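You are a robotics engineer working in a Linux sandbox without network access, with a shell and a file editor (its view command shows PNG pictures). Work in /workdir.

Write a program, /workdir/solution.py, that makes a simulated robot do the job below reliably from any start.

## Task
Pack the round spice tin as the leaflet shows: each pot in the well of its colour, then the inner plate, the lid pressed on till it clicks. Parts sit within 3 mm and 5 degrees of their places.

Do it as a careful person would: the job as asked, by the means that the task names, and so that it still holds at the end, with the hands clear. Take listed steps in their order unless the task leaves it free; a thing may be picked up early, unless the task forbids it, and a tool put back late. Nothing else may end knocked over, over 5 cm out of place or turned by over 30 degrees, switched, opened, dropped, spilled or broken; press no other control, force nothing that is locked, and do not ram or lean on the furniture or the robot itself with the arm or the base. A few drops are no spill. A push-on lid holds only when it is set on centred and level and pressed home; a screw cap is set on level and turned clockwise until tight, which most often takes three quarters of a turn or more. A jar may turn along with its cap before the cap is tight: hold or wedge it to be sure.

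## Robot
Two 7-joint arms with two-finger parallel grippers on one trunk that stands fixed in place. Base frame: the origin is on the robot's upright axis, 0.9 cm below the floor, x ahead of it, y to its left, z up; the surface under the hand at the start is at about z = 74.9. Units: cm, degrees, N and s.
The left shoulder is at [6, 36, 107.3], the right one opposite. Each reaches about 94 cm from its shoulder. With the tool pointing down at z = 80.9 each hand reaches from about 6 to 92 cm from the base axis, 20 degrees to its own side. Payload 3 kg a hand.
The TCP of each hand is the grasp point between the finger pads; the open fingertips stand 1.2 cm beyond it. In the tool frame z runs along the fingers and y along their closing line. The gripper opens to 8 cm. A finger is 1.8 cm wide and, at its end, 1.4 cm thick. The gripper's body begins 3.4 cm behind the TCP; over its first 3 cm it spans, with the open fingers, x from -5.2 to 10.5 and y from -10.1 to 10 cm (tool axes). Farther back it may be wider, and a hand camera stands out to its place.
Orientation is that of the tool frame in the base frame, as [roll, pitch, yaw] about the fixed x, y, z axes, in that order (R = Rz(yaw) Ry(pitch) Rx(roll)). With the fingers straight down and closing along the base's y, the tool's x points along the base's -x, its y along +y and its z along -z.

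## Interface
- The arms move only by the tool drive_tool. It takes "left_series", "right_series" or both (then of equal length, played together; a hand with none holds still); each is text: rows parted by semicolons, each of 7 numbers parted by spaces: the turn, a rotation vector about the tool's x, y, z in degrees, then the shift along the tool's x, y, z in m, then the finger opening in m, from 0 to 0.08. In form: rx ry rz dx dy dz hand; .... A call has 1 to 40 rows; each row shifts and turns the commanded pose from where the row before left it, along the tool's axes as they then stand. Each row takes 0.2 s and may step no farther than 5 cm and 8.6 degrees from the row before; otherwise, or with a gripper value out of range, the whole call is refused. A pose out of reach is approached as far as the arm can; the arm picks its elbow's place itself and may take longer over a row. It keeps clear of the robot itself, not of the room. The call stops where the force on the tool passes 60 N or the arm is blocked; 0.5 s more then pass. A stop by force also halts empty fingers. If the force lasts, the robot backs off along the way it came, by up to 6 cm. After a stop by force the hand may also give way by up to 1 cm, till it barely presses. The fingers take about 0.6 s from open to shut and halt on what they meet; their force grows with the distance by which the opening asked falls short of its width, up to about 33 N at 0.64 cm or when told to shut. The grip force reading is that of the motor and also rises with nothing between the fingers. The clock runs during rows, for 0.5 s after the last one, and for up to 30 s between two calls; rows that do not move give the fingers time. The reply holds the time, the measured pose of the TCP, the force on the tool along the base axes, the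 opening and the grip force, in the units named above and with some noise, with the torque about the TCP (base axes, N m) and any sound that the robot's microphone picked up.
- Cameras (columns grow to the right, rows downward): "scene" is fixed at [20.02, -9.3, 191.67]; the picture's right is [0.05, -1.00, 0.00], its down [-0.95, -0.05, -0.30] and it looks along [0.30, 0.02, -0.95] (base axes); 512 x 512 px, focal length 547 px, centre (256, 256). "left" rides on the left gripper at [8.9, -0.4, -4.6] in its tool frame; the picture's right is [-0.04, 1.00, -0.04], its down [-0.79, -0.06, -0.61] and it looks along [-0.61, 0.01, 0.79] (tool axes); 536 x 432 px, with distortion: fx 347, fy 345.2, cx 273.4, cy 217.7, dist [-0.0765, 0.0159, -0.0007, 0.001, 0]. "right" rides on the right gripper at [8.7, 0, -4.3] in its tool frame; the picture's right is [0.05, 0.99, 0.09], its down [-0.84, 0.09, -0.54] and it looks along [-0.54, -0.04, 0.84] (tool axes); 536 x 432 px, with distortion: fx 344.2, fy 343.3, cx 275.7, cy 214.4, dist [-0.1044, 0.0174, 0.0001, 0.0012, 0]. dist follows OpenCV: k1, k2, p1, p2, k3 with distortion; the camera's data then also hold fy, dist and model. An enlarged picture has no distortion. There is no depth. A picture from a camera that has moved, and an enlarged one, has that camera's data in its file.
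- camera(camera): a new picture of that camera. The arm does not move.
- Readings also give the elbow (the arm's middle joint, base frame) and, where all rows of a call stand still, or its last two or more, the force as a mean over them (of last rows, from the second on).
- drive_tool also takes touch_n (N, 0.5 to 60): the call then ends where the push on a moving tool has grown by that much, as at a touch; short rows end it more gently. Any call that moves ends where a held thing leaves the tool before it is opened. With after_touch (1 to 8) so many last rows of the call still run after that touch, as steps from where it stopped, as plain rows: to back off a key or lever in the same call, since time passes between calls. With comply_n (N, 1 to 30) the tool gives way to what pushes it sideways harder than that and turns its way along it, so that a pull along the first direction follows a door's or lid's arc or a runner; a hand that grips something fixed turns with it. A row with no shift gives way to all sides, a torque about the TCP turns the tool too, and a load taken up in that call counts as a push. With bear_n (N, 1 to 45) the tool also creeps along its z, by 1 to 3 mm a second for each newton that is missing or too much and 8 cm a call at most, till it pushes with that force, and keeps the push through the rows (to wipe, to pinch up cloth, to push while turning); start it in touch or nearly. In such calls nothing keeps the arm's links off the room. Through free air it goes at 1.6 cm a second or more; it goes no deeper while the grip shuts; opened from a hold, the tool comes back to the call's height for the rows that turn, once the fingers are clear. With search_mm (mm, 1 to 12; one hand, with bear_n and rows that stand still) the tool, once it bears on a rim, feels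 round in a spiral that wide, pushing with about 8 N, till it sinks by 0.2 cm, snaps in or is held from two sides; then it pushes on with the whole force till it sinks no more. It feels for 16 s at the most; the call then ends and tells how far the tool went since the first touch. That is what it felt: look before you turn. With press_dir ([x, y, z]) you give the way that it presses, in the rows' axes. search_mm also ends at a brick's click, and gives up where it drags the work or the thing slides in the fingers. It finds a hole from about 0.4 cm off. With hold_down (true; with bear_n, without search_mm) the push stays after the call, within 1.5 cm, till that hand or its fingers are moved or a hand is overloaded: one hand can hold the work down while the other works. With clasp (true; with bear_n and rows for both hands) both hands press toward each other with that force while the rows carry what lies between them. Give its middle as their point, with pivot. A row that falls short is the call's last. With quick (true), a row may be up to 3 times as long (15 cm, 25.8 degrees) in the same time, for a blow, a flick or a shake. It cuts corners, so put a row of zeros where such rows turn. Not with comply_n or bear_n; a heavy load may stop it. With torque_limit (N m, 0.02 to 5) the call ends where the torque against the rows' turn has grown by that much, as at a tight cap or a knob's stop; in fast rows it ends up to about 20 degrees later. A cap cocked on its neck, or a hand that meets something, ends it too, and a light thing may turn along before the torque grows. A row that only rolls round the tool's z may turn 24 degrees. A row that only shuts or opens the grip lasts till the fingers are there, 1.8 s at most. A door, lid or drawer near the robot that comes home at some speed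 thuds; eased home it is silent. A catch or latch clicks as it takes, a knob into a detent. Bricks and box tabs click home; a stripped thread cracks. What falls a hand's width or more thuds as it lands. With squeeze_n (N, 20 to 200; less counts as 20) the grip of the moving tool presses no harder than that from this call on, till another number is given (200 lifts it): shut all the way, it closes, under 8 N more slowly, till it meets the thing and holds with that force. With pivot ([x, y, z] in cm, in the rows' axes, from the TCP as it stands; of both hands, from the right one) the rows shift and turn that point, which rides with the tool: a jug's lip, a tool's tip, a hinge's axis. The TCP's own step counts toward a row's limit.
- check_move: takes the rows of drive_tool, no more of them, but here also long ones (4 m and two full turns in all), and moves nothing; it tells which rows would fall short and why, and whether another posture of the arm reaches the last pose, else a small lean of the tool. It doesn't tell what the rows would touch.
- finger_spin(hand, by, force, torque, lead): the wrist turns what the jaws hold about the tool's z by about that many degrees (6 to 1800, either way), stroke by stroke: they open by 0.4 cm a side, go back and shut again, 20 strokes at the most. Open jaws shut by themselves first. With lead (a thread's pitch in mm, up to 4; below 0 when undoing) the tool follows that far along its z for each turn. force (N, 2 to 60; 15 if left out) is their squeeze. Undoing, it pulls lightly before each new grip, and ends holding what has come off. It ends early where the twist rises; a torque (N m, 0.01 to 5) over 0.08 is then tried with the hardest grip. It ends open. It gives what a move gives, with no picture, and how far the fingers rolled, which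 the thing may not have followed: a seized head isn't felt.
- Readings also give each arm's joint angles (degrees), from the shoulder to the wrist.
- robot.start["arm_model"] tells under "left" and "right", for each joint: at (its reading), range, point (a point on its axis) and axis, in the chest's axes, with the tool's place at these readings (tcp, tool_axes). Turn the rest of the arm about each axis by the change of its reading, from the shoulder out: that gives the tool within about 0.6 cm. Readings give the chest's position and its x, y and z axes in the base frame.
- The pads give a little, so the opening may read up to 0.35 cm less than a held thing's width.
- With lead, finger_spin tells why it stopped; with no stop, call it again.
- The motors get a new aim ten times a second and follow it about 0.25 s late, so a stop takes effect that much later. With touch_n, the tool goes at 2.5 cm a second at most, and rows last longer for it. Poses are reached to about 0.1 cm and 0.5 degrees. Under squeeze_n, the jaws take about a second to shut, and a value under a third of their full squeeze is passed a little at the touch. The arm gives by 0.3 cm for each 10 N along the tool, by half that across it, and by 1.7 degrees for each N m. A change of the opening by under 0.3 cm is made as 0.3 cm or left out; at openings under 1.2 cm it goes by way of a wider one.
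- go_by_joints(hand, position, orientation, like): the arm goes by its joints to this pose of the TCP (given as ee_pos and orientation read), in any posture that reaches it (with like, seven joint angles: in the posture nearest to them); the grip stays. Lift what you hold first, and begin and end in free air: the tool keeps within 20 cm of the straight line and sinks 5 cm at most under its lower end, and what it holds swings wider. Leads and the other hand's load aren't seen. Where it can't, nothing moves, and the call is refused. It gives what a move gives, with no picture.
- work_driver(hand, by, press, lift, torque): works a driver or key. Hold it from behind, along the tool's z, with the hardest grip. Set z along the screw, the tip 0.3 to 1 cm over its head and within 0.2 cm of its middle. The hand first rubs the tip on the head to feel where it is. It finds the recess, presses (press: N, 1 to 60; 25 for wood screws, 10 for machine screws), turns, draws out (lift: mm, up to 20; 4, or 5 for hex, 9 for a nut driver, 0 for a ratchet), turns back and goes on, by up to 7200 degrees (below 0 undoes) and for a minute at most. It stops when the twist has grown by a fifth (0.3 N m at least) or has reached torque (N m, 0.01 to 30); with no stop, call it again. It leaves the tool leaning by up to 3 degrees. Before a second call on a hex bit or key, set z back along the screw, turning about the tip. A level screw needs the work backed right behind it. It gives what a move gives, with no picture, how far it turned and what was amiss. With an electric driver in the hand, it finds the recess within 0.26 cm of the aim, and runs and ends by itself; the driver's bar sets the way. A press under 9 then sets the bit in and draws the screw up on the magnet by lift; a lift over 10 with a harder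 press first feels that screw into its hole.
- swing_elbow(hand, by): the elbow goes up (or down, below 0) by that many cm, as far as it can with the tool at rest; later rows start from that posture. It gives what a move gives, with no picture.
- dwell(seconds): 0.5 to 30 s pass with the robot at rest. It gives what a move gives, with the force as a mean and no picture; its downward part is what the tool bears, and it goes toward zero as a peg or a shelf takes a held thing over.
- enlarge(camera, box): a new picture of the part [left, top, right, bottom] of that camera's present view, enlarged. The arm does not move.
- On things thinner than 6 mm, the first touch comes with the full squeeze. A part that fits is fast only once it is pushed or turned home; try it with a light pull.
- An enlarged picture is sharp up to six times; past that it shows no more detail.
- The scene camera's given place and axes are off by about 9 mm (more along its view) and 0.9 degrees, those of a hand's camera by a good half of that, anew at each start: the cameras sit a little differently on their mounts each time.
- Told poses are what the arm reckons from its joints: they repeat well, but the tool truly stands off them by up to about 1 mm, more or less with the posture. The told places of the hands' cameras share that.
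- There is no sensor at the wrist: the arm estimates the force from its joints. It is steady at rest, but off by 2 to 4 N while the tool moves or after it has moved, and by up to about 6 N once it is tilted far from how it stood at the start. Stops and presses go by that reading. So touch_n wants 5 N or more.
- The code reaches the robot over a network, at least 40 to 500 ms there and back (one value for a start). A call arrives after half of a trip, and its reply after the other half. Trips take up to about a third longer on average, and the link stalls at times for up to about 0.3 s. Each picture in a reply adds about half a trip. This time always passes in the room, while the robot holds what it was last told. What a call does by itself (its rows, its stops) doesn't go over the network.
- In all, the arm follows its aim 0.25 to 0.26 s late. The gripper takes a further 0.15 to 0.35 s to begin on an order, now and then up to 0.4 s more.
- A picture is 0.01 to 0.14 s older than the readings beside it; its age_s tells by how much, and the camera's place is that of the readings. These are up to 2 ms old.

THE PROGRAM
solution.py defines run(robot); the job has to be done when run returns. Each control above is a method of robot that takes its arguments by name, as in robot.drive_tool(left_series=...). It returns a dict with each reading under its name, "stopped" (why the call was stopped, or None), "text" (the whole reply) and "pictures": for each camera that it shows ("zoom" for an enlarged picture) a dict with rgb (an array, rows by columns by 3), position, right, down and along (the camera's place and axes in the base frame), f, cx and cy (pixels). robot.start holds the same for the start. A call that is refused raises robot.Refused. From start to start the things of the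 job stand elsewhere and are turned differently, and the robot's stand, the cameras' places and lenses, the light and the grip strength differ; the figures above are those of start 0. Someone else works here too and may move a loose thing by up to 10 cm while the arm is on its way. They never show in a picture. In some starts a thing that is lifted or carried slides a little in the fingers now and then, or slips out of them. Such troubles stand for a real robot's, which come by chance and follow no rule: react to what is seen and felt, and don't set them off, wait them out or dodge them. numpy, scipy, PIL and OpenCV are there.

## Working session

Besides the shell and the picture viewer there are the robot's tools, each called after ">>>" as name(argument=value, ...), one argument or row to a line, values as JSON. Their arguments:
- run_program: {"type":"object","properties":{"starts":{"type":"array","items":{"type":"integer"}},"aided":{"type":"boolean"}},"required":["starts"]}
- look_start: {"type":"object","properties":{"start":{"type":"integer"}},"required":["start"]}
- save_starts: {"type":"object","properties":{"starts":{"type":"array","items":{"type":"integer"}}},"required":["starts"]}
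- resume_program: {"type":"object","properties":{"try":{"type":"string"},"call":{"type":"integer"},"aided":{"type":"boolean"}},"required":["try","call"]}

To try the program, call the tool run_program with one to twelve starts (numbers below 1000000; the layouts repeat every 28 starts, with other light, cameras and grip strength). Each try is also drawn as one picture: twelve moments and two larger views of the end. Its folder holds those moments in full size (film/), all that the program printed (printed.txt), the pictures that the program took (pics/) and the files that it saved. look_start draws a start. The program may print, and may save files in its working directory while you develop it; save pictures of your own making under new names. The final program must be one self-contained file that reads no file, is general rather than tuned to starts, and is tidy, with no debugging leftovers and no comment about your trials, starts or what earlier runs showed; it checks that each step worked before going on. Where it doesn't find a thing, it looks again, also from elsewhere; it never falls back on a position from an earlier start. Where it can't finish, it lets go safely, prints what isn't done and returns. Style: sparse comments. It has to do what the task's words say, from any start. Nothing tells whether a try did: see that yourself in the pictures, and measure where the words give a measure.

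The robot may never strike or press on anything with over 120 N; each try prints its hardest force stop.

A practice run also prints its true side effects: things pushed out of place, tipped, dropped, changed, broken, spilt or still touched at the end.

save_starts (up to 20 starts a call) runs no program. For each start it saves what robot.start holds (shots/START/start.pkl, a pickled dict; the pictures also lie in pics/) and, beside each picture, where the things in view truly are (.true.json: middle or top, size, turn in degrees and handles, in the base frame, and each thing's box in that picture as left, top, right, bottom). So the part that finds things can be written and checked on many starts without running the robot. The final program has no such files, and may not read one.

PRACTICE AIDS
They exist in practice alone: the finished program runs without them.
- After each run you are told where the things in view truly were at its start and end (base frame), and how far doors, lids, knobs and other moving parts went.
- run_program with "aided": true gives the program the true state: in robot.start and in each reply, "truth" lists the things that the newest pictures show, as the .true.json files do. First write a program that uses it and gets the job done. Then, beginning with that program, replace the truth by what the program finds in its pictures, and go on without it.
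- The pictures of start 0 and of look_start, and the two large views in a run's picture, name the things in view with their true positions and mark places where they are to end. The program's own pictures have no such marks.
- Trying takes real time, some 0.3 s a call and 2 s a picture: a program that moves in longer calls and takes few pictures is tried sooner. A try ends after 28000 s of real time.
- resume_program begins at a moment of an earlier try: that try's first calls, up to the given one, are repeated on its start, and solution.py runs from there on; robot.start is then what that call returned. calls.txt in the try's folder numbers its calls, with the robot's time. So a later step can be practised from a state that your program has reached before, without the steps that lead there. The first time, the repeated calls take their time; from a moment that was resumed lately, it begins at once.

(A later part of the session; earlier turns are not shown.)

```bash
cd /workdir; cat src/c_world.py; cat tmp/dry.py; cat tmp/replay.py; cat tmp/ed.py; cat tmp/lg
```

```text
class World:
    """What is known about the table and the things on it."""

    def __init__(self):
        self.cameras = {name: Camera() for name in SIDES}
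        self.table, self.scale = 74.0, 1.0
        self.parts, self.wells, self.sightings = {}, {}, []
        self.room, self.packed = None, set()

    @property
    def things(self):
        return list(self.parts.values())

    def locate_discs(self, seen):
        """Rough places of the large parts and rough mounts, from (view, part) pairs."""
        self.scale = np.median([part.scale for _, part in seen])
        seen = [(view, part) for view, part in seen if abs(part.scale / self.scale - 1) < 0.06]
        sightings = []
        for name in {part.name for _, part in seen}:
            group = [(view, part) for view, part in seen if part.name == name]
            places = np.array([part.pos for _, part in group])
            close = norm(places[:, None] - places) < 3.5
            members = close[close.sum(1).argmax()]
            part = self.parts[name] = group[0][1].moved(places[members].mean(0))
            out = around(8)
            local = part.shape.radius * out + part.shape.top * UP
            for view, apparent in itertools.compress(group, members):
                points = apparent.place(local)
                sightings.append((view, part, local, view.project(points), view.normals(points, np.cross(UP, out))))
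        self.table, self.scale = adjust(sightings, self.table, self.scale, 0.25, 25)

    def calibrate(self, views, parts, reaches, wells=True, keep=False):
        """Improves all estimates with the edges of these parts in these views."""
        for reach in reaches:
            fresh = []
            for view, part in itertools.product(views, parts):
                apparent = match(view, part, reach, self.things, wells=wells)[0] if reach else part
                *found, sought = trace(view, apparent, 2.5 if reach else 1.5, self.things, wells)
                if len(found[0]) > max(25, 0.55 * sought):
                    fresh.append((view, part, *found))
            self.table, self.scale = adjust(self.sightings + fresh, self.table, self.scale, 0.08 + reach / 8)
        for part in self.things:
            part.scale = self.scale
            if abs(part.pos[2] - self.table) < 0.4:
                part.pos[2] = self.table
        if keep:
            self.sightings += fresh

    def balance_colours(self, views):
        lid = self.parts["lid"]
        for camera in self.cameras.values():
            greys = [face_colour(view, lid.place(LID.top * UP), lid.radius) for view in views if view.camera is camera]
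            greys = [grey.mean() / grey for grey in greys if grey is not None]
            if greys:
                camera.gain = np.clip(camera.gain * np.median(greys, axis=0), 0.8, 1.25)

    def find_parts(self, views):
        """Finds all parts afresh; gives the names of those that are missing."""
        self.parts, self.sightings = {}, []
        for view in views:
            view.mask_fingers(1.0)
        seen = [(view, part) for view in views for part in find_discs(view, self.table)]
        if seen:
            self.locate_discs(seen)
        if len(self.parts) == 3:
            for view in views:
                view.mask_fingers()
            self.calibrate(views, self.things, (1.0, 0.5), wells=False)
            self.balance_colours(views)
            self.parts["tin"] = turn_of_wells(views, self.parts["tin"])
            self.calibrate(views, self.things, (0.4,))
            self.parts.update(find_pots(views, self.table, self.scale, self.things, Chart(0.25)))
            self.calibrate(views, self.things, (0, 0), keep=True)
        return [title(name) for name in ("tin", "plate", "lid", *COLOURS) if name not in self.parts]

    def others(self, name):
        return [part for part in self.things if part.name != name]

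    def seat(self, name):
        """The part as it is to sit in the tin."""
        part = self.parts[name]
        return part.moved(self.parts["tin"].place(WELLS[self.wells.get(name, 0)] + part.shape.seat * UP), np.zeros(3))

    def is_seated(self, part):
        off = part.pos - self.seat(part.name).pos
        return norm(off[:2]) < 0.45 and abs(off[2]) < 0.35 and part.tilt < (5 if part.shape == POT else 2)

    def shows_seated(self, view, name):
        found, share = refine([view], self.seat(name), [0.1, 0.1, 0, 0, 0, 0], self.things, reaches=(5, 2.5))
        found, share = refine([view], found, [0.05, 0.05, 0.05, 0.005, 0.005, 0], self.things, reaches=(2.5, 1.5))
        DEBUG(" placed", name, share, found.pos - self.seat(name).pos, found.tilt, ERR(found))
        return share > (0.45 if name in COLOURS else 0.75) and self.is_seated(found)

    def track(self, view, name, slack):
        """Updates the part's place from a close view."""
        guess, score = match(view, self.parts[name], slack, self.things)
        found, share = refine([view], guess, [0.5, 0.5, 0, 0, 0, 0], self.things)
        DEBUG(" see", name, score, share, found.pos - self.parts[name].pos, ERR(found))
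        if score + share < 0.8:
            raise Trouble("it isn't where it was")
        self.parts[name] = found

    def track_tin(self, view, slack, held=None):
        """Updates the place of the tin and of what is in it; False if the view doesn't show it near there."""
        tin = self.parts["tin"]
        others = [held, *self.others(held.name)] if held else self.things
        guess, score = match(view, tin, slack, others, wells=slack < 2)
        if norm(guess.pos - tin.pos) > 0.8:
            others = [held] if held else []
            guess = turn_of_wells([view], guess, others)
        found, share = refine([view], guess, [0.5, 0.5, 0, 0, 0, 0.03], others)
        DEBUG(" tin", score, share, found.pos - tin.pos, ERR(found))
        if score < 0.55 or share < 0.35:
            return False
        self.parts["tin"] = found
        self.parts.update({name: self.seat(name) for name in self.packed})
        return True
# dry run: perfect kinematic robot, perception stubbed after the survey's first 12 views
from replay import *
import time
s=sys.argv[1]
g={'__name__':'sol'};src=''.join(open(f).read() for f in sorted(glob.glob('/workdir/src/*.py')))+open('/workdir/tmp/devtail.py').read()
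open('/tmp/sol.py','w').write(src);exec(compile(src,'/tmp/sol.py','exec'),g);globals().update(g)
st,rec=pickle.load(open(f'/workdir/runs/{s}/rec.pkl','rb'));pics=[(k['camera'],r) for n,k,r in rec if n=='camera']
class Dry:
    class Refused(Exception):pass
    start=st
    def __init__(s):s.r={k:v for k,v in st.items() if k!='truth'};s.ch={h:Chain(st,h) for h in SIDES};s.rows=0;s.paths=[]
    def camera(s,camera):return s.r
    def put(s,h,P,A,q):
        t,m=s.ch[h].follow(q,Pose(np.array([P]),np.array([A])))
        if m.max()>1:DEBUG('MISS',m.max())
        s.r[h+'_ee_pos']=P[-1];s.r[h+'_orientation']=Rotation.from_matrix(A[-1]).as_euler('xyz',True);s.r[h+'_joint angles']=np.degrees(t[0,-1]);s.r['stopped']=None
        return s.r
    def go_by_joints(s,hand,position,orientation,like):return s.put(hand,[np.array(position)]*12,[Rotation.from_euler('xyz',orientation,True).as_matrix()]*12,np.radians([0,-20,0,115,0,88,0]))
    def drive_tool(s,**kw):
        h='left' if 'left_series' in kw else 'right';rows=np.array([r.split() for r in kw[h+'_series'].split(';')],float);s.rows+=len(rows)+2.5
        assert norm(rows[:,:3]).max()<8.6 and norm(rows[:,3:6]).max()<.05,rows
        p=np.array(s.r[h+'_ee_pos']);R=Rotation.from_euler('xyz',s.r[h+'_orientation'],True).as_matrix();P=[];A=[];p0=p
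        for r in rows:p=p+R@r[3:6]*100;R=R@turn(np.radians(r[:3]));P.append(p);A.append(R)
        arm=job.arms[h=='right']
        if arm.load:s.paths.append(np.array([p0]+P))
        if 'touch_n' in kw and arm.load and .12<norm(rows[0,3:6])*100<.141:
            P[-1]=P[-1]+.8*UP
            if arm.load.name=='lid':s.r['text']='heard: snap'
        s.r[h+'_opening']=rows[-1,6]*100 or (s.r[h+'_opening'] if arm.load else s.r[h+'_opening']-1.8)
        return s.put(h,P,A,np.radians(s.r[h+'_joint angles']))
rb=Dry();job=Job(rb);W=job.world
V=[View(r['pictures'][h],W.cameras[h],(np.array(r[h+'_ee_pos']),Rotation.from_euler('xyz',r[h+'_orientation'],True).as_matrix(),8.)) for h,r in pics[2:14]]
lr=Scout.look_round;Scout.look_round=lambda s,t=0:(lr(s,t),V)[1]
la=Scout.look_at;Scout.look_at=lambda s,*a:V[:len(la(s,*a))]
nw=g['name_wells'];g['name_wells']=lambda v,t:nw(V,t)
Leaflet.order=lambda s,v,w:(sorted(w,key=w.get),True)
World.track=lambda *a:None;World.track_tin=lambda *a:True;World.shows_seated=lambda *a:True;Job.inspect_load=lambda *a:None
t0=time.time()
import cProfile,pstats
pr=cProfile.Profile();pr.enable()
try:job.pack();job.withdraw()
finally:
    pr.disable()
    open('/workdir/tmp/dry.txt','w').write('\n'.join(_LOG));print('cpu',time.time()-t0,'sim',rb.rows*.2)
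    if 'p' in sys.argv:pstats.Stats(pr).sort_stats('cumtime').print_stats(22)
im=cv2.resize(cv2.applyColorMap(((W.room.gaps==0).sum(-1)*5.5).astype(np.uint8),cv2.COLORMAP_TURBO),None,fx=5,fy=5,interpolation=0)
px=lambda p:(int((p[1]+90.5)*5),int((p[0]-14.5)*5))
for t in {t['name']:t for n,k,r in rec[:30] for t in r['truth']}.values():
    if t['name']!='leaflet':cv2.circle(im,px(t['centre']),int(t['size'][0]*2.5),(255,255,255),1)
for P in rb.paths:
    for a,b in zip(P,P[1:]):cv2.line(im,px(a),px(b),(0,255,0) if b[2]<W.table+9 else (0,255,255) if b[2]<W.table+17 else (0,0,255),2)
cv2.imwrite(f'/workdir/tmp/dry_{s}.png',im[::-1,::-1])
import sys,glob,pickle,os
os.environ['OMP_NUM_THREADS']='1';os.environ['OPENBLAS_NUM_THREADS']='1'
sys.path[:0]=['/workdir/tmp']
from grid import grid
class End(BaseException):pass
class Fake:
    class Refused(Exception):pass
    def __init__(s,run,upto):
        s.start,s.rec=pickle.load(open(f'/workdir/runs/{run}/rec.pkl','rb'));s.k=0;s.upto=min(upto,len(s.rec))
    def __getattr__(s,n):
        def call(**kw):
            if s.k>=s.upto:raise End
            m,k,r=s.rec[s.k];s.k+=1
            if m!=n:print('DIVERGED at',s.k,m,n);raise End
            return r
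        return call
def replay(run,upto=10**6,current=False):
    g={'__name__':'sol'}
    src=''.join(open(f).read() for f in sorted(glob.glob('/workdir/src/*.py')))+open('/workdir/tmp/devtail.py').read() if current else open(f'/workdir/runs/{run}/solution.py').read()
    open('/tmp/sol.py','w').write(src);exec(compile(src,'/tmp/sol.py','exec'),g);g['np'].set_printoptions(precision=2,suppress=True,linewidth=170)
    f=Fake(run,upto);job=g['Job'](g['_Proxy'](f))
    try:job.pack()
    except End:pass
    except g['Trouble'] as e:g['exc']=e;print('Trouble',e)
    g['job']=job;g['rec']=f.rec
    return g
def draw(view,parts,others=(),k=1,text=''):
    import cv2,numpy as np
    im=cv2.resize(view.rgb.clip(0,255).astype(np.uint8)[...,::-1],None,fx=k,fy=k,interpolation=cv2.INTER_CUBIC)
    for p,c in zip(parts,[(0,255,0),(0,0,255),(255,255,0),(255,0,255)]*5):
        l=p.outline(view,others)[0]
        if len(l):
            for u in view.project(p.place(l)):cv2.circle(im,tuple(int(v) for v in (u+.5)*k),1 if k>1.2 else 0,c,-1)
    cv2.putText(im,text,(5,im.shape[0]-8),0,.6,(255,255,255),2);return im
def ed(f,*pairs):
    p='/workdir/src/'+f;s=open(p).read()
    for a,b in zip(pairs[::2],pairs[1::2]):
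        assert s.count(a)==1,(s.count(a),a)
        s=s.replace(a,b)
    open(p,'w').write(s)
def between(f,a,b,new):
    p='/workdir/src/'+f;s=open(p).read()
    assert s.count(a)==1,(s.count(a),a)
    i=s.index(a);j=s.index(b,i+1) if b else len(s)
    open(p,'w').write(s[:i]+new+s[j:])
#!/bin/bash
# lg run from to [grep -v pattern]
awk -v a=$2 -v b=$3 '($1+0>=a && $1+0<=b)' /workdir/runs/$1/log.txt | grep -Ev "${4:-route}" | sed 's/; the commanded pose[^[]*//; s/stopped in //; s/the force on the tool changed by as much as was asked/TOUCH/; s/  drive left/L/; s/  drive right/R/; s/ (left hand)//; s/ (right hand)//' | cut -c1-180
```

```bash
cd /workdir; cat src/d_motion.py
```

```text
class Pose(namedtuple("Pose", "pos axes")):
    """The TCP's place and the tool's axes, as columns."""

    def shifted(self, by):
        return Pose(self.pos + by, self.axes)

    def carry(self, part):
        """From the tool's frame to the base frame."""
        return part.moved(self.pos + self.axes @ part.pos, turn_vector(self.axes @ turn(part.spin)))

    def inverse(self):
        return Pose(-self.pos @ self.axes, self.axes.T)


def pointing(yaw, lean=0.0):
    """Fingers down, the camera looking toward yaw; a positive lean lowers its gaze."""
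    return turn(yaw * UP) @ np.diag([-1.0, 1.0, -1.0]) @ turn([0, lean, 0])


def turning(start, end, shares, swing=0.0):
    """The axes on the way from start to end; swing is the part of the turn that goes about the vertical."""
    rest = turn_vector(turn(-swing * UP) @ end @ start.T)
    shares = np.asarray(shares)[:, None]
    return (Rotation.from_rotvec(shares * swing * UP) * Rotation.from_rotvec(shares * rest)).as_matrix() @ start


def spaced(poses, step):
    """Evenly spaced poses along a chain of poses, none farther from the last than a row may go."""
    places = np.array([pose.pos for pose in poses])
    turns = Rotation.from_matrix([pose.axes for pose in poses])
    lengths = np.maximum(norm(np.diff(places, axis=0)) / step, (turns[1:] * turns[:-1].inv()).magnitude() / 0.14)
    marks = np.r_[0, np.cumsum(lengths + 1e-6)]
    stops = np.linspace(0, marks[-1], int(marks[-1]) + 2)[1:]
    places = np.transpose([np.interp(stops, marks, column) for column in places.T])
    return [Pose(*pose) for pose in zip(places, Slerp(marks, turns)(stops).as_matrix())]


class Chain:
    """An arm's kinematics, for many postures at once."""

    # Balls: x, y, z in the tool's frame, and radius.
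    WRIST = np.array([[0, 0, -21, 5.5], [0, 0, -12, 5], [0, -6, -13, 3.5], [0, 6, -13, 3.5]])
    HAND = np.array([[0, y, -6.6, 3.3] for y in (-7, -3.5, 0, 3.5, 7)] + [[8.5, y, -6.2, 2.8] for y in (-2, 2)]
                    + [[0, y, -0.6, 1.8] for y in (-3, 3)] + [[-3, 0, -5.6, 2.2]])
    # Balls: distance from the wrist, offset toward the robot's middle, and radius.
    FOREARM = np.array([[35, 0, 6], [26, 0, 6], [18, 3, 5], [9, 6, 4.5], [0, 7, 5], [0, 0, 5.5]])
    LEAST_BEND = np.radians(37)

    def __init__(self, start, name):
        model, chest, axes = start["arm_model"][name], start["chest position"], np.array(start["chest axes"])
        self.side, self.zero = SIDES[name], np.radians(model["at"])
        self.low, self.high = np.radians(np.array(model["range"]) + [5, -5]).T
        self.points, self.hinges = chest + model["point"] @ axes, unit(model["axis"] @ axes)
        self.tool = Pose(chest + model["tcp"] @ axes, (model["tool_axes"] @ axes).T)
        self.shoulder = self.points[0]
        wrist = (self.points[5] - self.tool.pos) @ self.tool.axes
        self.wrist_back, self.wrist_aside = -wrist[2], norm(wrist[:2])
        bent = np.where(np.arange(7) == 3, self.LEAST_BEND, self.zero)
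        self.length = norm(self.frames(bent[None])[1][0, 5] - self.shoulder)
        self.mid_roll = np.sign(self.hinges[6, 2]) * (self.low[6] + self.high[6]) / 2

    def frames(self, joints):
        axes, shift = np.tile(np.eye(3), (len(joints), 1, 1)), 0
        points, hinges = [], []
        for angle, point, hinge in zip((joints - self.zero).T, self.points, self.hinges):
            points.append(axes @ point + shift)
            hinges.append(axes @ hinge)
            axes = axes @ Rotation.from_rotvec(angle[:, None] * hinge).as_matrix()
            shift = points[-1] - axes @ point
        return Pose(axes @ self.tool.pos + shift, axes @ self.tool.axes), np.stack(points, 1), np.stack(hinges, 1)

    def excess(self, pose):
        """By how much the pose, or each of an array of poses, lies beyond the arm's reach."""
        inward = ((self.shoulder - pose.pos)[..., None, :] @ pose.axes)[..., 0, :] + [0, 0, self.wrist_back]
        return np.hypot(norm(inward[..., :2]) - self.wrist_aside, inward[..., 2]) - self.length

    def drawn_in(self, pose, spare=1.0):
        for _ in range(2):
            inward = unit((self.shoulder - pose.pos) * [1, 1, 0])
            pose = pose.shifted(np.maximum(self.excess(pose) + spare, 0)[..., None] * inward)
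        return pose

    def yaw(self, pose):
        """The hand's yaw, counted so that it changes smoothly over the wrist's range."""
        middle = bearing(pose.pos - self.shoulder) + self.mid_roll
        return middle + wrap(bearing(pose.axes[:, 1]) - np.pi / 2 - middle)

    def sweep(self, start, end, shares):
        return turning(start.axes, end.axes, shares, self.yaw(end) - self.yaw(start))

    def follow(self, joints, paths):
        """The joints along each of an array of paths, and how far the arm falls behind at each step."""
        joints, trail, misses = np.tile(joints, (len(paths.pos), 1)), [], []
        for pos, axes in zip(paths.pos.swapaxes(0, 1), paths.axes.swapaxes(0, 1)):
            for _ in range(3):
                tool, points, hinges = self.frames(joints)
                twist = Rotation.from_matrix(axes @ tool.axes.swapaxes(1, 2)).as_rotvec()
                error = np.hstack([pos - tool.pos, 30 * twist])
                rates = np.dstack([np.cross(hinges, tool.pos[:, None] - points), 30 * hinges])
                change = rates @ np.linalg.solve(rates.swapaxes(1, 2) @ rates + np.eye(6), error[..., None])
                joints = np.clip(joints + change[..., 0], self.low, self.high)
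            trail.append(joints)
            misses.append(norm(error))
        return np.stack(trail, 1), np.stack(misses, 1)

    def balls(self, joints, load=None):
        """Middles and radii of balls round the forearm, the wrist, the hand and its load, in that order."""
        tool, points, hinges = self.frames(joints)
        riding = np.vstack([self.WRIST, self.HAND])
        if load is not None:
            size = max(load.shape.top / 2, 0.6)
            ring = load.place((load.shape.radius - 0.7 * size) * around(6 if load.shape == POT else 20) + size * UP)
            riding = np.vstack([riding, np.c_[ring, np.full(len(ring), size * load.scale)]])
        wrist, elbow = points[:, 5], points[:, 3]
        back = hinges[:, 4] * np.sign(((elbow - wrist) * hinges[:, 4]).sum(1))[:, None]
        forearm = wrist[:, None] + self.FOREARM[:, :2] @ np.stack([back, -self.side * hinges[:, 5]], 1)
        middles = tool.pos[:, None] + riding[:, :3] @ tool.axes.swapaxes(1, 2)
        return np.hstack([forearm, middles]), np.r_[self.FOREARM[:, 2], riding[:, 3]]


class Arm:
    """One arm's readings and moves. load is the held part, in the tool's frame."""

    def __init__(self, robot, name, readings, camera):
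        self.robot, self.name, self.readings, self.camera = robot, name, readings, camera
        self.chain, self.side = Chain(robot.start, name), SIDES[name]
        self.jaws, self.load, self.clicked = 8.0, None, False
        view, tool = self.look(), self.pose
        self.eye, self.gaze = (view.eye - tool.pos) @ tool.axes, view.told_axes[2] @ tool.axes

    def reading(self, what):
        return np.array(self.readings[f"{self.name}_{what}"], float)

    @property
    def pose(self):
        return Pose(self.reading("ee_pos"), Rotation.from_euler("xyz", self.reading("orientation"), True).as_matrix())

    @property
    def joints(self):
        return np.radians(self.reading("joint angles"))

    @property
    def held(self):
        return self.pose.carry(self.load)

    @property
    def holding(self):
        return self.load is not None and self.reading("opening") > 0.6

    def look(self):
        self.readings.update(self.robot.camera(camera=self.name))
        return View(self.readings["pictures"][self.name], self.camera, (*self.pose, self.reading("opening")))

    def drive(self, path, **options):
        """Goes through these poses, a row each; gives the reason if it was stopped."""
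        rows = [" ".join(f"{value:.6f}" for value in (*np.degrees(turn_vector(last.axes.T @ pose.axes)),
                                                      *(pose.pos - last.pos) @ last.axes / 100, self.jaws / 100))
                for last, pose in zip([self.pose] + path, path)]
        for k in range(0, len(rows), 40):
            options[f"{self.name}_series"] = "; ".join(rows[k:k + 40])
            reply = self.robot.drive_tool(**options)
            self.readings.update(reply)
            DEBUG("  drive", self.name, len(rows), self.pose.pos, self.pose.pos - path[-1].pos, self.reading("force"), self.reading("opening"), reply["stopped"], HEARD(reply))
            self.clicked |= bool(re.search("heard:.*(snap|click)", reply["text"]))
            if self.load and not self.holding:
                raise Trouble("it slipped out of the fingers")
            if reply["stopped"]:
                return reply["stopped"]
        return None

    def move(self, path):
        """Goes along a path that should be free, and comes to rest."""
        stop = self.drive(path + path[-1:])
        if stop or norm(self.pose.pos - path[-1].pos) > 1.5:
            raise Trouble(f"the {self.name} arm stopped short")

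    def go(self, pose, step=2.0):
        self.move(spaced([self.pose, self.chain.drawn_in(pose, -0.1)], step))

    def feel(self, pose, step):
        """Goes toward the pose; True if it touched something on the way."""
        return bool(self.drive(spaced([self.pose, pose], step), touch_n=6))

    def set_jaws(self, opening):
        self.jaws = opening
        self.drive([self.pose] * 3)

    def take_posture(self, pose):
        """Goes to the pose by the joints, with the elbow up and the wrist untwisted."""
        like = np.degrees(self.chain.zero) * [0, 0, 0, 1, 0, 1, 0]
        angles = Rotation.from_matrix(pose.axes).as_euler("xyz", True)
        self.readings.update(self.robot.go_by_joints(hand=self.name, position=pose.pos.tolist(),
                                                     orientation=angles.tolist(), like=like.tolist()))
        DEBUG("  posture", self.name, self.reading("joint angles"), self.readings["stopped"])


class Planner:
    """Picks poses and ways that keep the arms in reach and off the things on the table."""

    SHARES = np.linspace(0, 1, 28)

    def __init__(self, world, arms):
        self.world, self.arms = world, arms
        self.rests = {arm: Pose(np.array([45, 34 * arm.side, world.table + 54]), pointing(0.0)) for arm in arms}
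        self.resting = {arm: self.postures(arm, [self.rests[arm]])[0][0] for arm in arms}

    def other(self, arm):
        return next(other for other in self.arms if other is not arm)

    def postures(self, arm, poses):
        """The joints at each pose, and whether the arm gets there."""
        start = arm.pose
        paths = Pose(np.array([start.pos + self.SHARES[:, None] * (pose.pos - start.pos) for pose in poses]),
                     np.array([arm.chain.sweep(start, pose, self.SHARES) for pose in poses]))
        trails, misses = arm.chain.follow(arm.joints, arm.chain.drawn_in(paths, 1 - self.SHARES ** 4))
        return trails[:, -1], (misses[:, -1] < 0.5) & (misses.max(1) < 3)

    def crowding(self, arm, middles, radii, other_joints, close=False):
        """How far the arm's balls cut into the margins round things; close lets the hand near the parts."""
        world = self.world
        cuts = 4 - (world.room.gap(middles) if world.room else middles[..., 2] - world.table - Ground.TALLEST)
        low = middles[..., 2] - radii < world.table + 14
        if close:
            low[..., len(Chain.FOREARM) + len(Chain.WRIST):] = False
        points = middles[low]
        gaps = [part.gap(points) for part in world.others(arm.load and arm.load.name)]
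        cuts[low] = np.maximum(cuts[low], 1.2 - np.min(gaps, axis=0, initial=99))
        others, sizes = self.other(arm).chain.balls(other_joints[None], self.other(arm).load)
        near = ((middles > others[0].min(0) - 16) & (middles < others[0].max(0) + 16)).all(-1)
        cuts[near] = np.maximum(cuts[near], 5 - (cdist(middles[near], others[0]) - sizes).min(1))
        return (np.maximum(cuts + radii, 0) ** 2).sum(-1)

    def best(self, arm, poses, bias=0.0, close=False):
        """The cost and the number of the best of these poses; the cost is infinite if none is in reach."""
        chain, other, costs = arm.chain, self.other(arm), np.full(len(poses), np.inf)
        near = [k for k, pose in enumerate(poses) if chain.excess(pose) <= 0]
        if not near:
            return np.inf, 0
        joints, reached = self.postures(arm, [poses[k] for k in near])
        crowding = self.crowding(arm, *chain.balls(joints, arm.load),
                                 other.joints if other.load else self.resting[other], close)
        slack = np.minimum(joints - chain.low, chain.high - joints)
        strain = 0.2 * abs(joints - arm.joints)[:, 6] + 15 * np.maximum(0.35 - slack[:, 2:].min(1), 0)
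        costs[near] = np.where(reached & (slack[:, 6] > 0.15), crowding + strain, np.inf)
        costs += bias
        return costs.min(), costs.argmin()

    def curves(self, start, goal):
        """Ways from start to goal: the straight one, and others that swing out or come in from a side."""
        aside = np.cross(UP, unit(at_height(goal - start, 0)))
        t = self.SHARES[:, None]
        return np.array([start + t * (goal - start) + 3 * t * (1 - t) * ((1 - t) * out * aside + t * entry)
                         for out in (0, -28, 28) for entry in (0 * UP, *16 * around(4), *40 * around(8))])

    def route(self, arm, goal):
        """The cheapest clear path; a load is kept low, over the table and off other things."""
        chain, world, start = arm.chain, self.world, arm.pose
        curves, axes = self.curves(start.pos, goal.pos), chain.sweep(start, goal, self.SHARES)
        spare = np.minimum(1.5, 8 * np.minimum(self.SHARES, 1 - self.SHARES)) - 0.1
        paths = chain.drawn_in(Pose(curves, np.broadcast_to(axes, curves.shape + (3,))), spare)
        trails, misses = chain.follow(arm.joints, paths)
        balls, radii = chain.balls(trails.reshape(-1, 7), arm.load)

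        # Stations: curve, step along it, level.
        ends = start.pos[2], goal.pos[2]
        levels = min(ends) + np.array([2, 4, 6, 8, 11, 14, 18, 22, 26, 31, 36])
        levels = np.unique(np.r_[ends, levels[levels < world.table + 52]])
        places = curves[:, :, None] * [1, 1, 0] + levels[:, None] * UP
        stations = chain.drawn_in(Pose(places, axes[:, None]), spare[:, None]).pos
        follows = np.ones((len(radii), 1))
        follows[:len(Chain.FOREARM), 0] -= Chain.FOREARM[:, 0] / 55
        middles = balls.reshape(*curves.shape[:2], 1, -1, 3) + follows * (stations - paths.pos[:, :, None])[..., None, :]
        tolls = 5 * self.crowding(arm, middles, radii, self.other(arm).joints) + 0.1 * norm(stations - places)
        rates = np.broadcast_to(0.03 - 0.0002 * (levels - world.table), tolls.shape)
        if arm.load:
            below = curves + axes @ arm.load.pos
            risky = world.room.chart.read(world.room.space, below) < arm.load.radius + 2
            for part in world.others(arm.load.name):
                risky |= norm((below - part.pos)[..., :2]) < part.radius + arm.load.radius + 1
            rates = 0.03 + 0.008 * (levels - levels[0]) + 0.4 * risky[..., None]

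        first, last = np.searchsorted(levels, ends)
        totals, choices = cheapest_levels(tolls, rates, norm(np.diff(curves[..., :2], axis=1)), levels, first)
        totals = totals[:, last] + 20 * np.maximum(misses[:, 1:] - 0.5, 0).sum(1)
        best = totals.argmin()
        marks = []
        for step in reversed(range(len(self.SHARES))):
            marks += [(step, last), (step, choices[step][best, last])]
            last = marks[-1][1]
        DEBUG(" route", arm.name, best, totals[best], max(tolls[best][m] for m in marks) / 5, levels[max(m[1] for m in marks)] - world.table)
        path = [start]
        for level, run in itertools.groupby(reversed(marks), key=lambda mark: mark[1]):
            leg = [Pose(stations[best, step, level], axes[step]) for step, _ in run]
            for piece in ([path[-1], leg[0]], leg):
                if norm(piece[-1].pos - piece[0].pos) > 0.2 or len(piece) > 2:
                    path += spaced([path[-1], *piece[1:]], 3.5 if arm.load else 4.5) + piece[-1:]
        return path[1:]

    def travel(self, arm, goal):
        arm.move(self.route(arm, goal))

    def park(self, arm):
        rest = self.rests[arm]
        if norm(arm.pose.pos - rest.pos) > 3:
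            self.travel(arm, rest)
        if abs(arm.joints[2]) > 0.2:
            with contextlib.suppress(arm.robot.Refused):
                arm.take_posture(rest)

    def send(self, arm, goal):
        """Brings an empty hand to the goal, with the other arm out of the way unless that holds a part."""
        if not self.other(arm).load:
            self.park(self.other(arm))
        if abs(arm.joints[2]) > 0.55:
            self.park(arm)
        self.travel(arm, goal)


def cheapest_levels(tolls, rates, strides, levels, first):
    """Along each curve, the least cost of ending on each level, and at each step the level to come from.

    tolls are paid at each station passed, and rates for each cm.
    """
    totals, choices = np.where(np.arange(len(levels)) == first, 0, np.inf), []
    for step in range(tolls.shape[1]):
        toll, rate = tolls[:, step], rates[:, step]
        climb = np.cumsum(toll + rate * np.diff(levels, prepend=levels[0]), axis=1) - toll / 2
        change = abs(climb[:, :, None] - climb[:, None]) + (toll[:, :, None] + toll[:, None]) / 2
        options = totals[..., None] + change + 0.1 * (1 - np.eye(len(levels)))
        choices.append(options.argmin(1))
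        totals = options.min(1) + (rate * strides[:, step, None] if step < strides.shape[1] else 0)
    return totals, choices
```

```bash
cd /workdir; cat src/e_job.py
```

```text
class Scout:
    """Finds things by moving the hands' cameras about."""

    # x, y (to the hand's own side), height, yaw (outward) and lean of the hand.
    ROUND = ((40, 32, 52, 0, 12), (45, 32, 54, 35, 22), (64, 32, 50, 20, 18),
             (62, 22, 50, -30, 15), (58, 5, 48, 10, 20), (42, 6, 52, -30, 30))

    def __init__(self, world, planner):
        self.world, self.planner, self.arms = world, planner, planner.arms

    def look_round(self, twist=0):
        views = []
        for arm, (x, y, height, yaw, lean) in itertools.product(self.arms, self.ROUND):
            pos = np.array([x, y * arm.side, self.world.table + height])
            arm.jaws = 8.0
            self.planner.send(arm, Pose(pos, pointing(*np.radians([yaw * arm.side + twist, lean]))))
            views.append(arm.look())
        return views

    def look_at(self, point, offsets, arms=None):
        """A picture of the point from about one of these offsets, as a list that is empty if none can be had."""
        options = [(np.inf,)]
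        for arm in arms or self.arms:
            poses, bias = [], []
            for offset, yaw, lean in itertools.product(offsets, span(3, 0.3), (-0.25, 0, 0.25, 0.5)):
                axes = pointing(yaw, lean)
                squint = norm(axes @ arm.gaze + unit(offset))
                if squint < 0.3:
                    wanted = Pose(point + offset - axes @ arm.eye, axes)
                    poses.append(arm.chain.drawn_in(wanted, 1.5))
                    bias.append(8 * squint + 0.4 * norm(poses[-1].pos - wanted.pos)
                                + 0.02 * norm(wanted.pos - arm.pose.pos))
            cost, k = self.planner.best(arm, poses, bias)
            if cost < 10:
                options.append((cost, arm, poses[k]))
        cost, *choice = min(options, key=lambda option: option[0])
        DEBUG(" look", point, cost)
        if not choice:
            return []
        self.planner.send(*choice)
        return [choice[0].look()]

    def survey(self):
        """Finds the parts and the leaflet, and maps the rest; gives the pots' order."""
        world, views = self.world, []
        for twist in (0, 25, -25):
            views += self.look_round(twist)
            missing = world.find_parts(views)
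            leaflet = Ground(views, world.table).find_leaflet(world.things)
            if leaflet and not missing:
                break
        else:
            raise Trouble(f"not found: {', '.join(missing) or 'leaflet'}")
        self.map_room(views, leaflet)
        self.study_tin()
        return self.read_leaflet(leaflet)

    def map_room(self, views, leaflet):
        """Maps the other things, with a closer look at those that stand near a part."""
        world, visited = self.world, []
        while True:
            room = world.room = Room(Ground(views, world.table), world.things, leaflet)
            near = np.min([part.gap(room.cells + UP) + part.radius / 2 for part in world.things], axis=0) < 17
            spots = [patch.mean(0) for patch in room.patches((room.clutter > 0) & near, 3)]
            spots = [spot for spot in spots if all(norm(spot - old) > 10 for old in visited)]
            if not spots or len(visited) == 4:
                return
            visited.append(spots[0])
            for side in (-1, 1):
                views = views + self.look_at(spots[0] + 8 * UP, [np.array([2, 14 * side, 42])])

    def study_tin(self):
        world, views = self.world, []
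        tin = world.parts["tin"]
        for arm, angle in itertools.product(self.arms, (0.9, -0.5, -1.9)):
            gaze = heading(bearing(tin.pos - arm.chain.shoulder) + angle * arm.side)
            views += self.look_at(tin.place(4 * UP), [24 * UP - 12 * gaze], [arm])
        if not any(world.track_tin(view, 11) for view in views[::-1]):
            self.find_tin()
        world.calibrate(views, world.things, (0.4,))
        world.calibrate(views, world.things, (0, 0), keep=True)
        world.wells = name_wells(views, world.parts["tin"])
        DEBUG("tin", len(views), world.table, world.scale, ERR(world.parts["tin"]))

    def read_leaflet(self, leaflet):
        for aside in (0, 15, -15):
            offset = 28 * UP - 36 * leaflet.back + aside * leaflet.across
            for view in self.look_at(leaflet.place([0.15, 0.7]), [offset]):
                order, sure = leaflet.fitted([view], self.world.things, (4, 2)).order(view, self.world.wells)
                DEBUG("order", order, sure)
                if sure:
                    return order
        raise Trouble("the leaflet can't be read")

    def find_tin(self, holder=None):
        """Looks for the tin, with the other hand if one holds a part over it; gives how far it has moved."""
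        tin = self.world.parts["tin"]
        arms, held = ([self.planner.other(holder)], holder.held) if holder else (self.arms, None)
        for out, up in ((34, 20), (40, 32), (30, 40)) if holder else ((12, 32), (20, 40), (30, 45)):
            for view in self.look_at(tin.place(TIN.top * UP), out * around(12) + up * UP, arms):
                if self.world.track_tin(view, 0.5, held) or self.world.track_tin(view, 11, held):
                    return norm(self.world.parts["tin"].pos - tin.pos)
        raise Trouble("the tin can't be found")

    def likely_places(self, name):
        """Where the part was last, the tin, and then wherever something unexplained covers the table."""
        world = self.world
        yield world.parts[name].pos
        yield world.parts["tin"].pos
        ground, room = Ground(self.look_round(), world.table), world.room
        covered = (ground.chart.read(ground.bare.astype(np.uint8), room.cells) == 0) & (room.space > 0)
        covered &= np.min([part.gap(room.cells + UP) for part in world.others(name)], axis=0) > 1
        for patch in room.patches(ndimage.binary_opening(covered), 8)[:4]:
            yield patch.mean(0)

    def search(self, name):
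        world = self.world
        for place in self.likely_places(name):
            point, views = at_height(place, world.table + 4), []
            for offset in 11 * around(3) + (26 if name in COLOURS else 34) * UP:
                views += self.look_at(point, [offset]) or self.look_at(point, [offset + 16 * UP])
            found = len(views) > 1 and PoseSearch(views, world.parts[name], world.table, world.others(name)).find(place)
            if found:
                if found.tilt < (8 if name in COLOURS else 2) and abs(found.pos[2] - world.table) < 0.3:
                    found = found.moved(at_height(found.place(found.shape.top * UP), world.table), np.zeros(3))
                world.parts[name] = found
                return
        raise Trouble(f"the {title(name)} can't be found")


class Grip(namedtuple("Grip", "pose lean width cost")):
    """A way to hold a part; lean is the angle between the fingers and the part's axis."""

    @property
    def opening(self):
        return self.width + (1.8 if self.width < 4 else 1.2)

    @property
    def can_seat(self):
        return self.lean == 0 and self.width < 4


def standing_leans(lean):
    """The hand's leans with which a part held so can be put down, each with a cost."""
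    nearest = np.clip(lean, np.radians(-25), np.radians(55))
    if abs(nearest - lean) < 0.5:
        return [(nearest, 15 * abs(nearest - lean))]
    sideways = lean - np.sign(lean) * np.pi / 2
    return [(sideways, 40.0)] if abs(lean) > 1.2 and -0.36 < sideways < 0.8 else []


def possible_grips(part, ahead):
    """Grips by the knob, and by the body for a pot that has tipped."""
    shape, scale = part.shape, part.scale
    # The fingertips stay off the face, and the palm will stay above the tin's rim.
    gap = max(0.35, (TIN.top - shape.seat - shape.face) * scale - FINGERTIP - PALM + 0.35)
    frame = turn(unit(np.cross(UP, part.axis)) * np.radians(part.tilt))
    yaws = (bearing(part.axis) if part.tilt > 5 else ahead) + np.radians(np.arange(0, 360, 15))
    for lean in np.radians([0, -8, 8, -15, 15, -25, 25, -35, 35, -45, 45, -52, 55, 70, 80,
                            -90, 90, -100, 105, -110, 120, 135]):
        leans = standing_leans(lean)
        if not leans or (shape != POT and not -0.15 < lean < 0.8):
            continue
        drop = FINGERTIP * abs(np.cos(lean)) + 0.9 * abs(np.sin(lean))
        holds = [(shape.face * scale + gap + drop, shape.knob, 0.45)] if abs(lean) < 1.6 else []
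        if shape == POT and part.tilt > 25:
            holds.append((2.0 * scale, shape.radius, 0.9))
        for (level, radius, shallow), yaw in itertools.product(holds, yaws):
            axes = frame @ pointing(yaw, lean)
            for short in (0, 1) if axes[2, 2] < -0.55 else ():
                pose = Pose(part.pos + level * part.axis - short * shallow * axes[:, 2], axes)
                yield Grip(pose, lean, 2 * radius * scale, leans[0][1] + 4 * short + 4 * (1 + axes[2, 2]))


def snags(poses, opening, parts, table):
    """For each pose, the least distance of the open hand from the parts and the table."""
    half = opening / 2
    boxes = [((-0.9, 0.9), np.sort(side * np.array([half, half + thick])), reach)
             for side in (-1, 1) for thick, reach in ((1.4, (-1, FINGERTIP)), (2.4, (-PALM, -1.5)))]
    boxes += [((-3.2, 3.2), (-10.1, 10.1), (-10, -PALM)), ((-5.2, 10.5), (-3, 3), (-10, -PALM))]
    boxes = np.array(boxes)
    corners = np.vstack([lattice(*(np.linspace(*ends, 3) for ends in box)).reshape(-1, 3) for box in boxes])
    pos, axes = np.array([pose.pos for pose in poses]), np.array([pose.axes for pose in poses])
    corners = pos[:, None] + corners @ axes.swapaxes(1, 2)
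    gaps = [corners[..., 2].min(1) - table]
    for part in parts:
        if part.gap(pos).min() < 14:
            gaps.append(part.gap(corners, True).min(1))
            rims = (part.rims() - pos[:, None]) @ axes
            for box in boxes:
                beyond = abs(rims - box.mean(1)) - (box[:, 1] - box[:, 0]) / 2
                gaps.append(beyond.max(-1).min(1))
    return np.min(gaps, axis=0)


def placing(load, pos, yaw, lean=None):
    """The pose, at this yaw, that sets the load down at pos: upright, unless the hand's lean is given."""
    axes = pointing(yaw, lean_of(load) if lean is None else lean)
    held = Pose(np.zeros(3), axes).carry(load)
    return Pose(pos - at_height(held.pos, held.bottom), axes)


def lean_of(load):
    return np.arctan2(load.axis[0], -load.axis[2])


class Job:
    ATTEMPTS = 10

    def __init__(self, robot):
        self.world, readings = World(), dict(robot.start)
        self.arms = [Arm(robot, name, readings, self.world.cameras[name]) for name in SIDES]
        self.planner = Planner(self.world, self.arms)
        self.scout = Scout(self.world, self.planner)

    def pack(self):
        order = self.scout.survey() + ["plate", "lid"]
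        attempts = dict.fromkeys(order, 0)
        while name := next((name for name in order if name not in self.world.packed), None):
            attempts[name] += 1
            if attempts[name] > self.ATTEMPTS:
                raise Trouble(f"the {title(name)} won't go in")
            try:
                self.advance(name)
            except Trouble as trouble:
                print(f"{title(name)}: {trouble}; looking again")
                DEBUG("TROUBLE", name, trouble)
                self.free_hands()
                self.scout.find_tin()
                self.scout.search(name)

    def advance(self, name):
        """Takes the part to its seat, or to where the next grip can."""
        world = self.world
        if name == "lid" or not world.is_seated(world.parts[name]):
            arm, grip, direct = self.choose_grip(world.parts[name])
            if direct and name not in COLOURS:
                self.check_contents(arm, name)
            self.pick(arm, name, grip)
            if not direct:
                if not self.set_down(arm):
                    self.scout.search(name)
                return
            self.insert(arm)
        world.packed.add(name)
        world.parts[name] = world.seat(name)

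    def seat_pose(self, arm, load):
        """The cost and the pose with which this arm would seat a part that it holds so."""
        seat, tin = self.world.seat(load.name), self.world.parts["tin"]
        yaws = bearing(seat.pos - tin.pos) + np.radians(np.arange(0, 360, 15))
        poses = [placing(load, seat.pos, yaw) for yaw in yaws]
        # Beside the tin's wall the fingers have to open along it.
        across = abs(np.sin(yaws - yaws[0])) * (norm((seat.pos - tin.pos)[:2]) > 1)
        cost, k = self.planner.best(arm, poses, np.where(across > 0.75, 30, across), close=True)
        return cost + 3 * max(arm.chain.excess(poses[k]) + 2, 0), poses[k]

    def seat_poses(self, part):
        load = part.moved((part.shape.face * part.scale + FINGERTIP + 0.4) * UP, [0, np.pi, 0])
        return {arm: self.seat_pose(arm, load) for arm in self.arms}

    def choose_grip(self, part):
        """The arm, its grip, and whether it can seat the part with that grip."""
        world, options = self.world, []
        seating = {arm: cost for arm, (cost, _) in self.seat_poses(part).items()}
        for arm in self.arms:
            grips = [grip for grip in possible_grips(part, bearing(part.pos - arm.chain.shoulder))
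                     if arm.chain.excess(grip.pose) <= 0]
            relay = min(seating.values()) + 12
            for opening in {grip.opening for grip in grips}:
                alike = [grip for grip in grips if grip.opening == opening]
                poses = [grip.pose for grip in alike]
                gaps = snags(poses, opening, world.things, world.table)
                bias = 300 * np.maximum(0.2 - gaps, 0) + [
                    grip.cost + min(relay, seating[arm] if grip.can_seat else np.inf)
                    + 0.01 * norm(grip.pose.pos - arm.pose.pos) + max(arm.chain.excess(grip.pose) + 1.5, 0)
                    for grip in alike]
                cost, k = self.planner.best(arm, poses, bias, close=True)
                options.append((cost, arm, alike[k], alike[k].can_seat and seating[arm] <= relay))
        cost, *choice = min(options, key=lambda option: option[0], default=[np.inf])
        if cost == np.inf:
            raise Trouble("it is out of reach")
        DEBUG("grasp", part.name, cost, choice[0].name, np.degrees(choice[0].chain.yaw(choice[1].pose)), np.degrees(choice[1].lean), choice[1].width, choice[1].cost, choice[2])
        return choice

    def check_contents(self, arm, name):
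        """Before they are covered: measures the tin from where this hand will work, and checks the pots."""
        world = self.world
        self.planner.send(arm, arm.chain.drawn_in(self.seat_poses(world.parts[name])[arm][1].shifted(12 * UP)))
        view = arm.look()
        if not world.track_tin(view, 0.8):
            DEBUG(" tin hidden")
            return
        if name == "plate":
            for pot in COLOURS:
                world.shows_seated(view, pot)

    def pick(self, arm, name, grip):
        world, first = self.world, self.world.parts[name]

        def aim(back):
            return grip.pose.shifted(world.parts[name].pos - first.pos - back * grip.pose.axes[:, 2])

        arm.jaws, arm.clicked = grip.opening, False
        back = 5 + first.radius
        while world.parts["tin"].gap(aim(back).pos) < 4:
            back += 1
        self.planner.send(arm, arm.chain.drawn_in(aim(back), 0))
        world.track(arm.look(), name, 1.0)
        if world.parts["tin"].gap(aim(0).pos) > 8:
            arm.go(aim(1.4 + grip.width))
        elif arm.feel(aim(1.4 + grip.width), 0.5):
            raise Trouble("the hand met something")
        world.track(arm.look(), name, 0.5)
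        if arm.feel(aim(0), 0.35):
            if norm(arm.pose.pos - aim(0).pos) > 0.6:
                raise Trouble("the hand met something")
            arm.go(arm.pose.shifted(0.15 * UP))
        arm.set_jaws(0.0)
        if not -0.55 < arm.reading("opening") - grip.width < 0.3:
            raise Trouble("the fingers missed it")
        load = arm.pose.inverse().carry(world.parts[name])
        arm.load = load.moved(load.pos * [1, 0, 1], [0, np.pi - lean_of(load), 0])
        self.lift_out(arm)

    def lift_out(self, arm):
        """Lifts the load off what it stands on, and out of the tin clear of its ledge."""
        held, tin = arm.held, self.world.parts["tin"]
        off = at_height(held.place(held.shape.top / 2 * UP) - tin.pos, 0)
        if norm(off) > tin.radius:
            arm.go(arm.pose.shifted(2.5 * UP), 0.8)
            return
        rise = max(tin.place(TIN.top * UP)[2] + 1.8 - held.bottom, 1.0)
        inward = -unit(off) * max(norm(off) - 6.1 * tin.scale, 0) * (held.shape == POT)
        start = arm.pose
        arm.drive(spaced([start, start.shifted(inward + min(rise, 1.6) * UP), start.shifted(inward + rise * UP)], 0.5),
                  touch_n=12)

    def inspect_load(self, arm, knocked):
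        """Measures how far the part has slid in the fingers, and after a knock how it has turned."""
        view, axes = arm.look(), arm.pose.axes
        swings = np.radians(span(14, 1)) if knocked else [0]
        trials = [match(view, trial.moved(trial.pos - 0.3 * UP), 0.1 * knocked, rise=0.7)
                  for trial in (arm.held.swung(angle * axes[:, 1]) for angle in swings)]
        guess = max(trials, key=lambda trial: trial[1])[0]
        held, share = refine([view], guess, [0.03 * knocked, 0.05, 0.2, 0, 0.02 * knocked, 0], frame=axes)
        DEBUG(" load", share, arm.load.pos, arm.pose.inverse().carry(held).pos, held.tilt, ERR(held))
        if share > 0.4:
            arm.load = arm.pose.inverse().carry(held)
        return view

    @staticmethod
    def lower(arm, goal, contact):
        """Lowers the load to its goal, slowly from the height of contact on."""
        if arm.feel(goal.shifted((contact + 0.6) * UP), 0.45):
            return
        if norm((arm.pose.pos - goal.pos)[:2]) > 0.04 and arm.feel(goal.shifted((contact + 0.4) * UP), 0.1):
            return
        arm.feel(goal.shifted(-0.8 * UP), 0.14)

    def release(self, arm, rise):
        """Lets go, and draws the fingers back along their own line."""
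        self.world.parts[arm.load.name] = arm.held
        arm.drive([arm.pose.shifted(0.1 * UP)])
        arm.load = None
        arm.set_jaws(min(arm.reading("opening") + 1.0, 8.0))
        arm.go(arm.pose.shifted(-rise * arm.pose.axes[:, 2]), 1.5)

    def insert(self, arm):
        world, name, shape = self.world, arm.load.name, arm.load.shape
        hover = ((TIN.top - shape.seat) * world.scale + 1.8) * UP
        contact = ((WELL_TOP if shape == POT else TIN.top) - shape.seat) * world.scale
        self.planner.travel(arm, self.seat_pose(arm, arm.load)[1].shifted(hover))
        if shape != POT:
            tin = world.parts["tin"]
            if self.scout.find_tin(arm) > 0.6:
                raise Trouble("the tin has been moved")
            world.parts["tin"] = tin
        nudge = np.zeros(3)
        for attempt in range(4):
            view = self.inspect_load(arm, attempt > 0)
            if shape == POT and not world.track_tin(view, 0.8, arm.held):
                self.scout.find_tin(arm)
                raise Trouble("the tin has been moved")
            # An edge that caught has tipped the part toward where there is room.
            if attempt and arm.held.tilt > 2:
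                nudge += 0.12 * unit(at_height(arm.held.axis, 0))
            elif attempt:
                nudge += 0.12 * attempt * (-1) ** attempt * arm.pose.axes[:, 1]
            goal = placing(arm.load, world.seat(name).pos + nudge, arm.chain.yaw(arm.pose))
            DEBUG(BUMP(goal, attempt))
            arm.go(goal.shifted(hover - 0.8 * UP), 0.5)
            self.lower(arm, goal, contact)
            DEBUG(" left", arm.pose.pos[2] - goal.pos[2])
            if arm.pose.pos[2] > goal.pos[2] + 0.5:
                arm.drive([arm.pose] * 5, bear_n=8, search_mm=3)
                DEBUG(" searched", arm.pose.pos - goal.pos)
            if arm.pose.pos[2] < goal.pos[2] + 0.5 and (shape != LID or self.press(arm)) or arm.clicked:
                break
            arm.go(Pose(goal.pos + hover, arm.pose.axes), 0.5)
        else:
            raise Trouble("it doesn't go down")
        self.release(arm, 10 if shape == POT else 14)
        view = arm.look()
        if shape != LID:
            world.track_tin(view, 0.8)
        if not world.shows_seated(view, name) and not (shape == LID and arm.clicked):
            raise Trouble("it doesn't sit right")

    @staticmethod
    def press(arm):
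        """Presses harder step by step until the lid clicks, then takes the load off; True if it clicked."""
        for _ in range(16):
            force = arm.reading("force")
            if arm.clicked or force[2] > 48:
                break
            # Giving way sideways keeps the push upright.
            arm.drive(spaced([arm.pose, arm.pose.shifted(at_height(0.008 * force, -0.25 if force[2] < 40 else -0.12))],
                             0.1))
        for _ in range(4):
            force = arm.reading("force")
            if force[2] > 5:
                arm.drive(spaced([arm.pose, arm.pose.shifted([0.005, 0.005, 0.04] * force)], 0.2))
        return arm.clicked

    def set_down(self, arm):
        """Puts the load on a free spot within reach of the arm that is to seat it; True if it stands upright."""
        world, part, shoulder = self.world, arm.held, arm.chain.shoulder
        seating = self.seat_poses(part)
        finisher = min(seating, key=lambda other: seating[other][0])
        spots, others = world.room.cells[::2, ::2].reshape(-1, 3), world.others(part.name)
        space = np.min([world.room.space[::2, ::2].ravel()] + [p.gap(spots + UP) for p in others], axis=0) - part.radius
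        costs = 0.06 * norm(spots - part.pos) + 0.04 * norm(spots - world.seat(part.name).pos)
        costs += np.maximum(7 - space, 0) + 0.5 * np.maximum(15 - world.room.gap(spots + 8 * UP), 0)
        for base in (shoulder, finisher.chain.shoulder):
            costs += np.maximum(abs(norm((spots - base)[:, :2]) - 60) - 14, 0)
        costs[space < 1.5] = np.inf
        lean = (standing_leans(lean_of(arm.load)) or [(0.0, 0)])[0][0]
        turns = span(0.6, 0.3) + np.pi * (lean > 0) if abs(lean) > 0.3 else span(3, 0.5)
        chosen = np.argsort(costs)[:60:2]
        poses = [placing(arm.load, spot, bearing(spot - shoulder) + a, lean) for spot in spots[chosen] for a in turns]
        gaps = snags(poses, arm.reading("opening") + 1, others, -np.inf)
        cost, k = self.planner.best(arm, poses, np.repeat(costs[chosen], len(turns)) + 20 * np.maximum(1.5 - gaps, 0),
                                    close=True)
        DEBUG(" relay", cost, poses[k].pos, np.degrees(lean))
        if cost == np.inf:
            raise Trouble("there is no free spot to put it on")
        self.planner.travel(arm, poses[k].shifted(2.5 * UP))
        self.lower(arm, poses[k], 0.4)
        self.release(arm, 7)
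        part = world.parts[part.name]
        if part.tilt < 5:
            world.parts[part.name] = part.moved(at_height(part.pos, world.table), np.zeros(3))
        return part.tilt < 5

    def free_hands(self):
        """Puts down what is still held and brings the hands up."""
        for arm in self.arms:
            if arm.holding:
                with contextlib.suppress(Trouble):
                    self.lift_out(arm)
                    self.set_down(arm)
            if arm.holding:
                with contextlib.suppress(Trouble):
                    arm.feel(arm.pose.shifted((self.world.table - 0.5 - arm.held.bottom) * UP), 0.25)
            if arm.load:
                self.world.parts[arm.load.name] = arm.held
                arm.load = None
            if arm.jaws == 0:
                arm.set_jaws(min(arm.reading("opening") + 1.5, 8.0))
            if arm.pose.pos[2] < self.world.table + 16:
                top = arm.chain.drawn_in(Pose(at_height(arm.pose.pos, self.world.table + 16), arm.pose.axes))
                arm.drive(spaced([arm.pose, top], 2.0))

    def withdraw(self):
        self.free_hands()
        for arm in sorted(self.arms, key=lambda arm: -arm.pose.pos[2]):
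            self.planner.park(arm)


def title(name):
    return f"{name} pot" if name in COLOURS else name


def run(robot):
    job = Job(robot)
    for step in (job.pack, job.withdraw):
        try:
            step()
        except (Trouble, robot.Refused) as trouble:
            print(f"Stopped: {trouble}.")
    undone = [title(name) for name in (*COLOURS, "plate", "lid") if name not in job.world.packed]
    print(f"Not packed: {', '.join(undone)}." if undone else "The tin is packed and its lid has clicked.")
```

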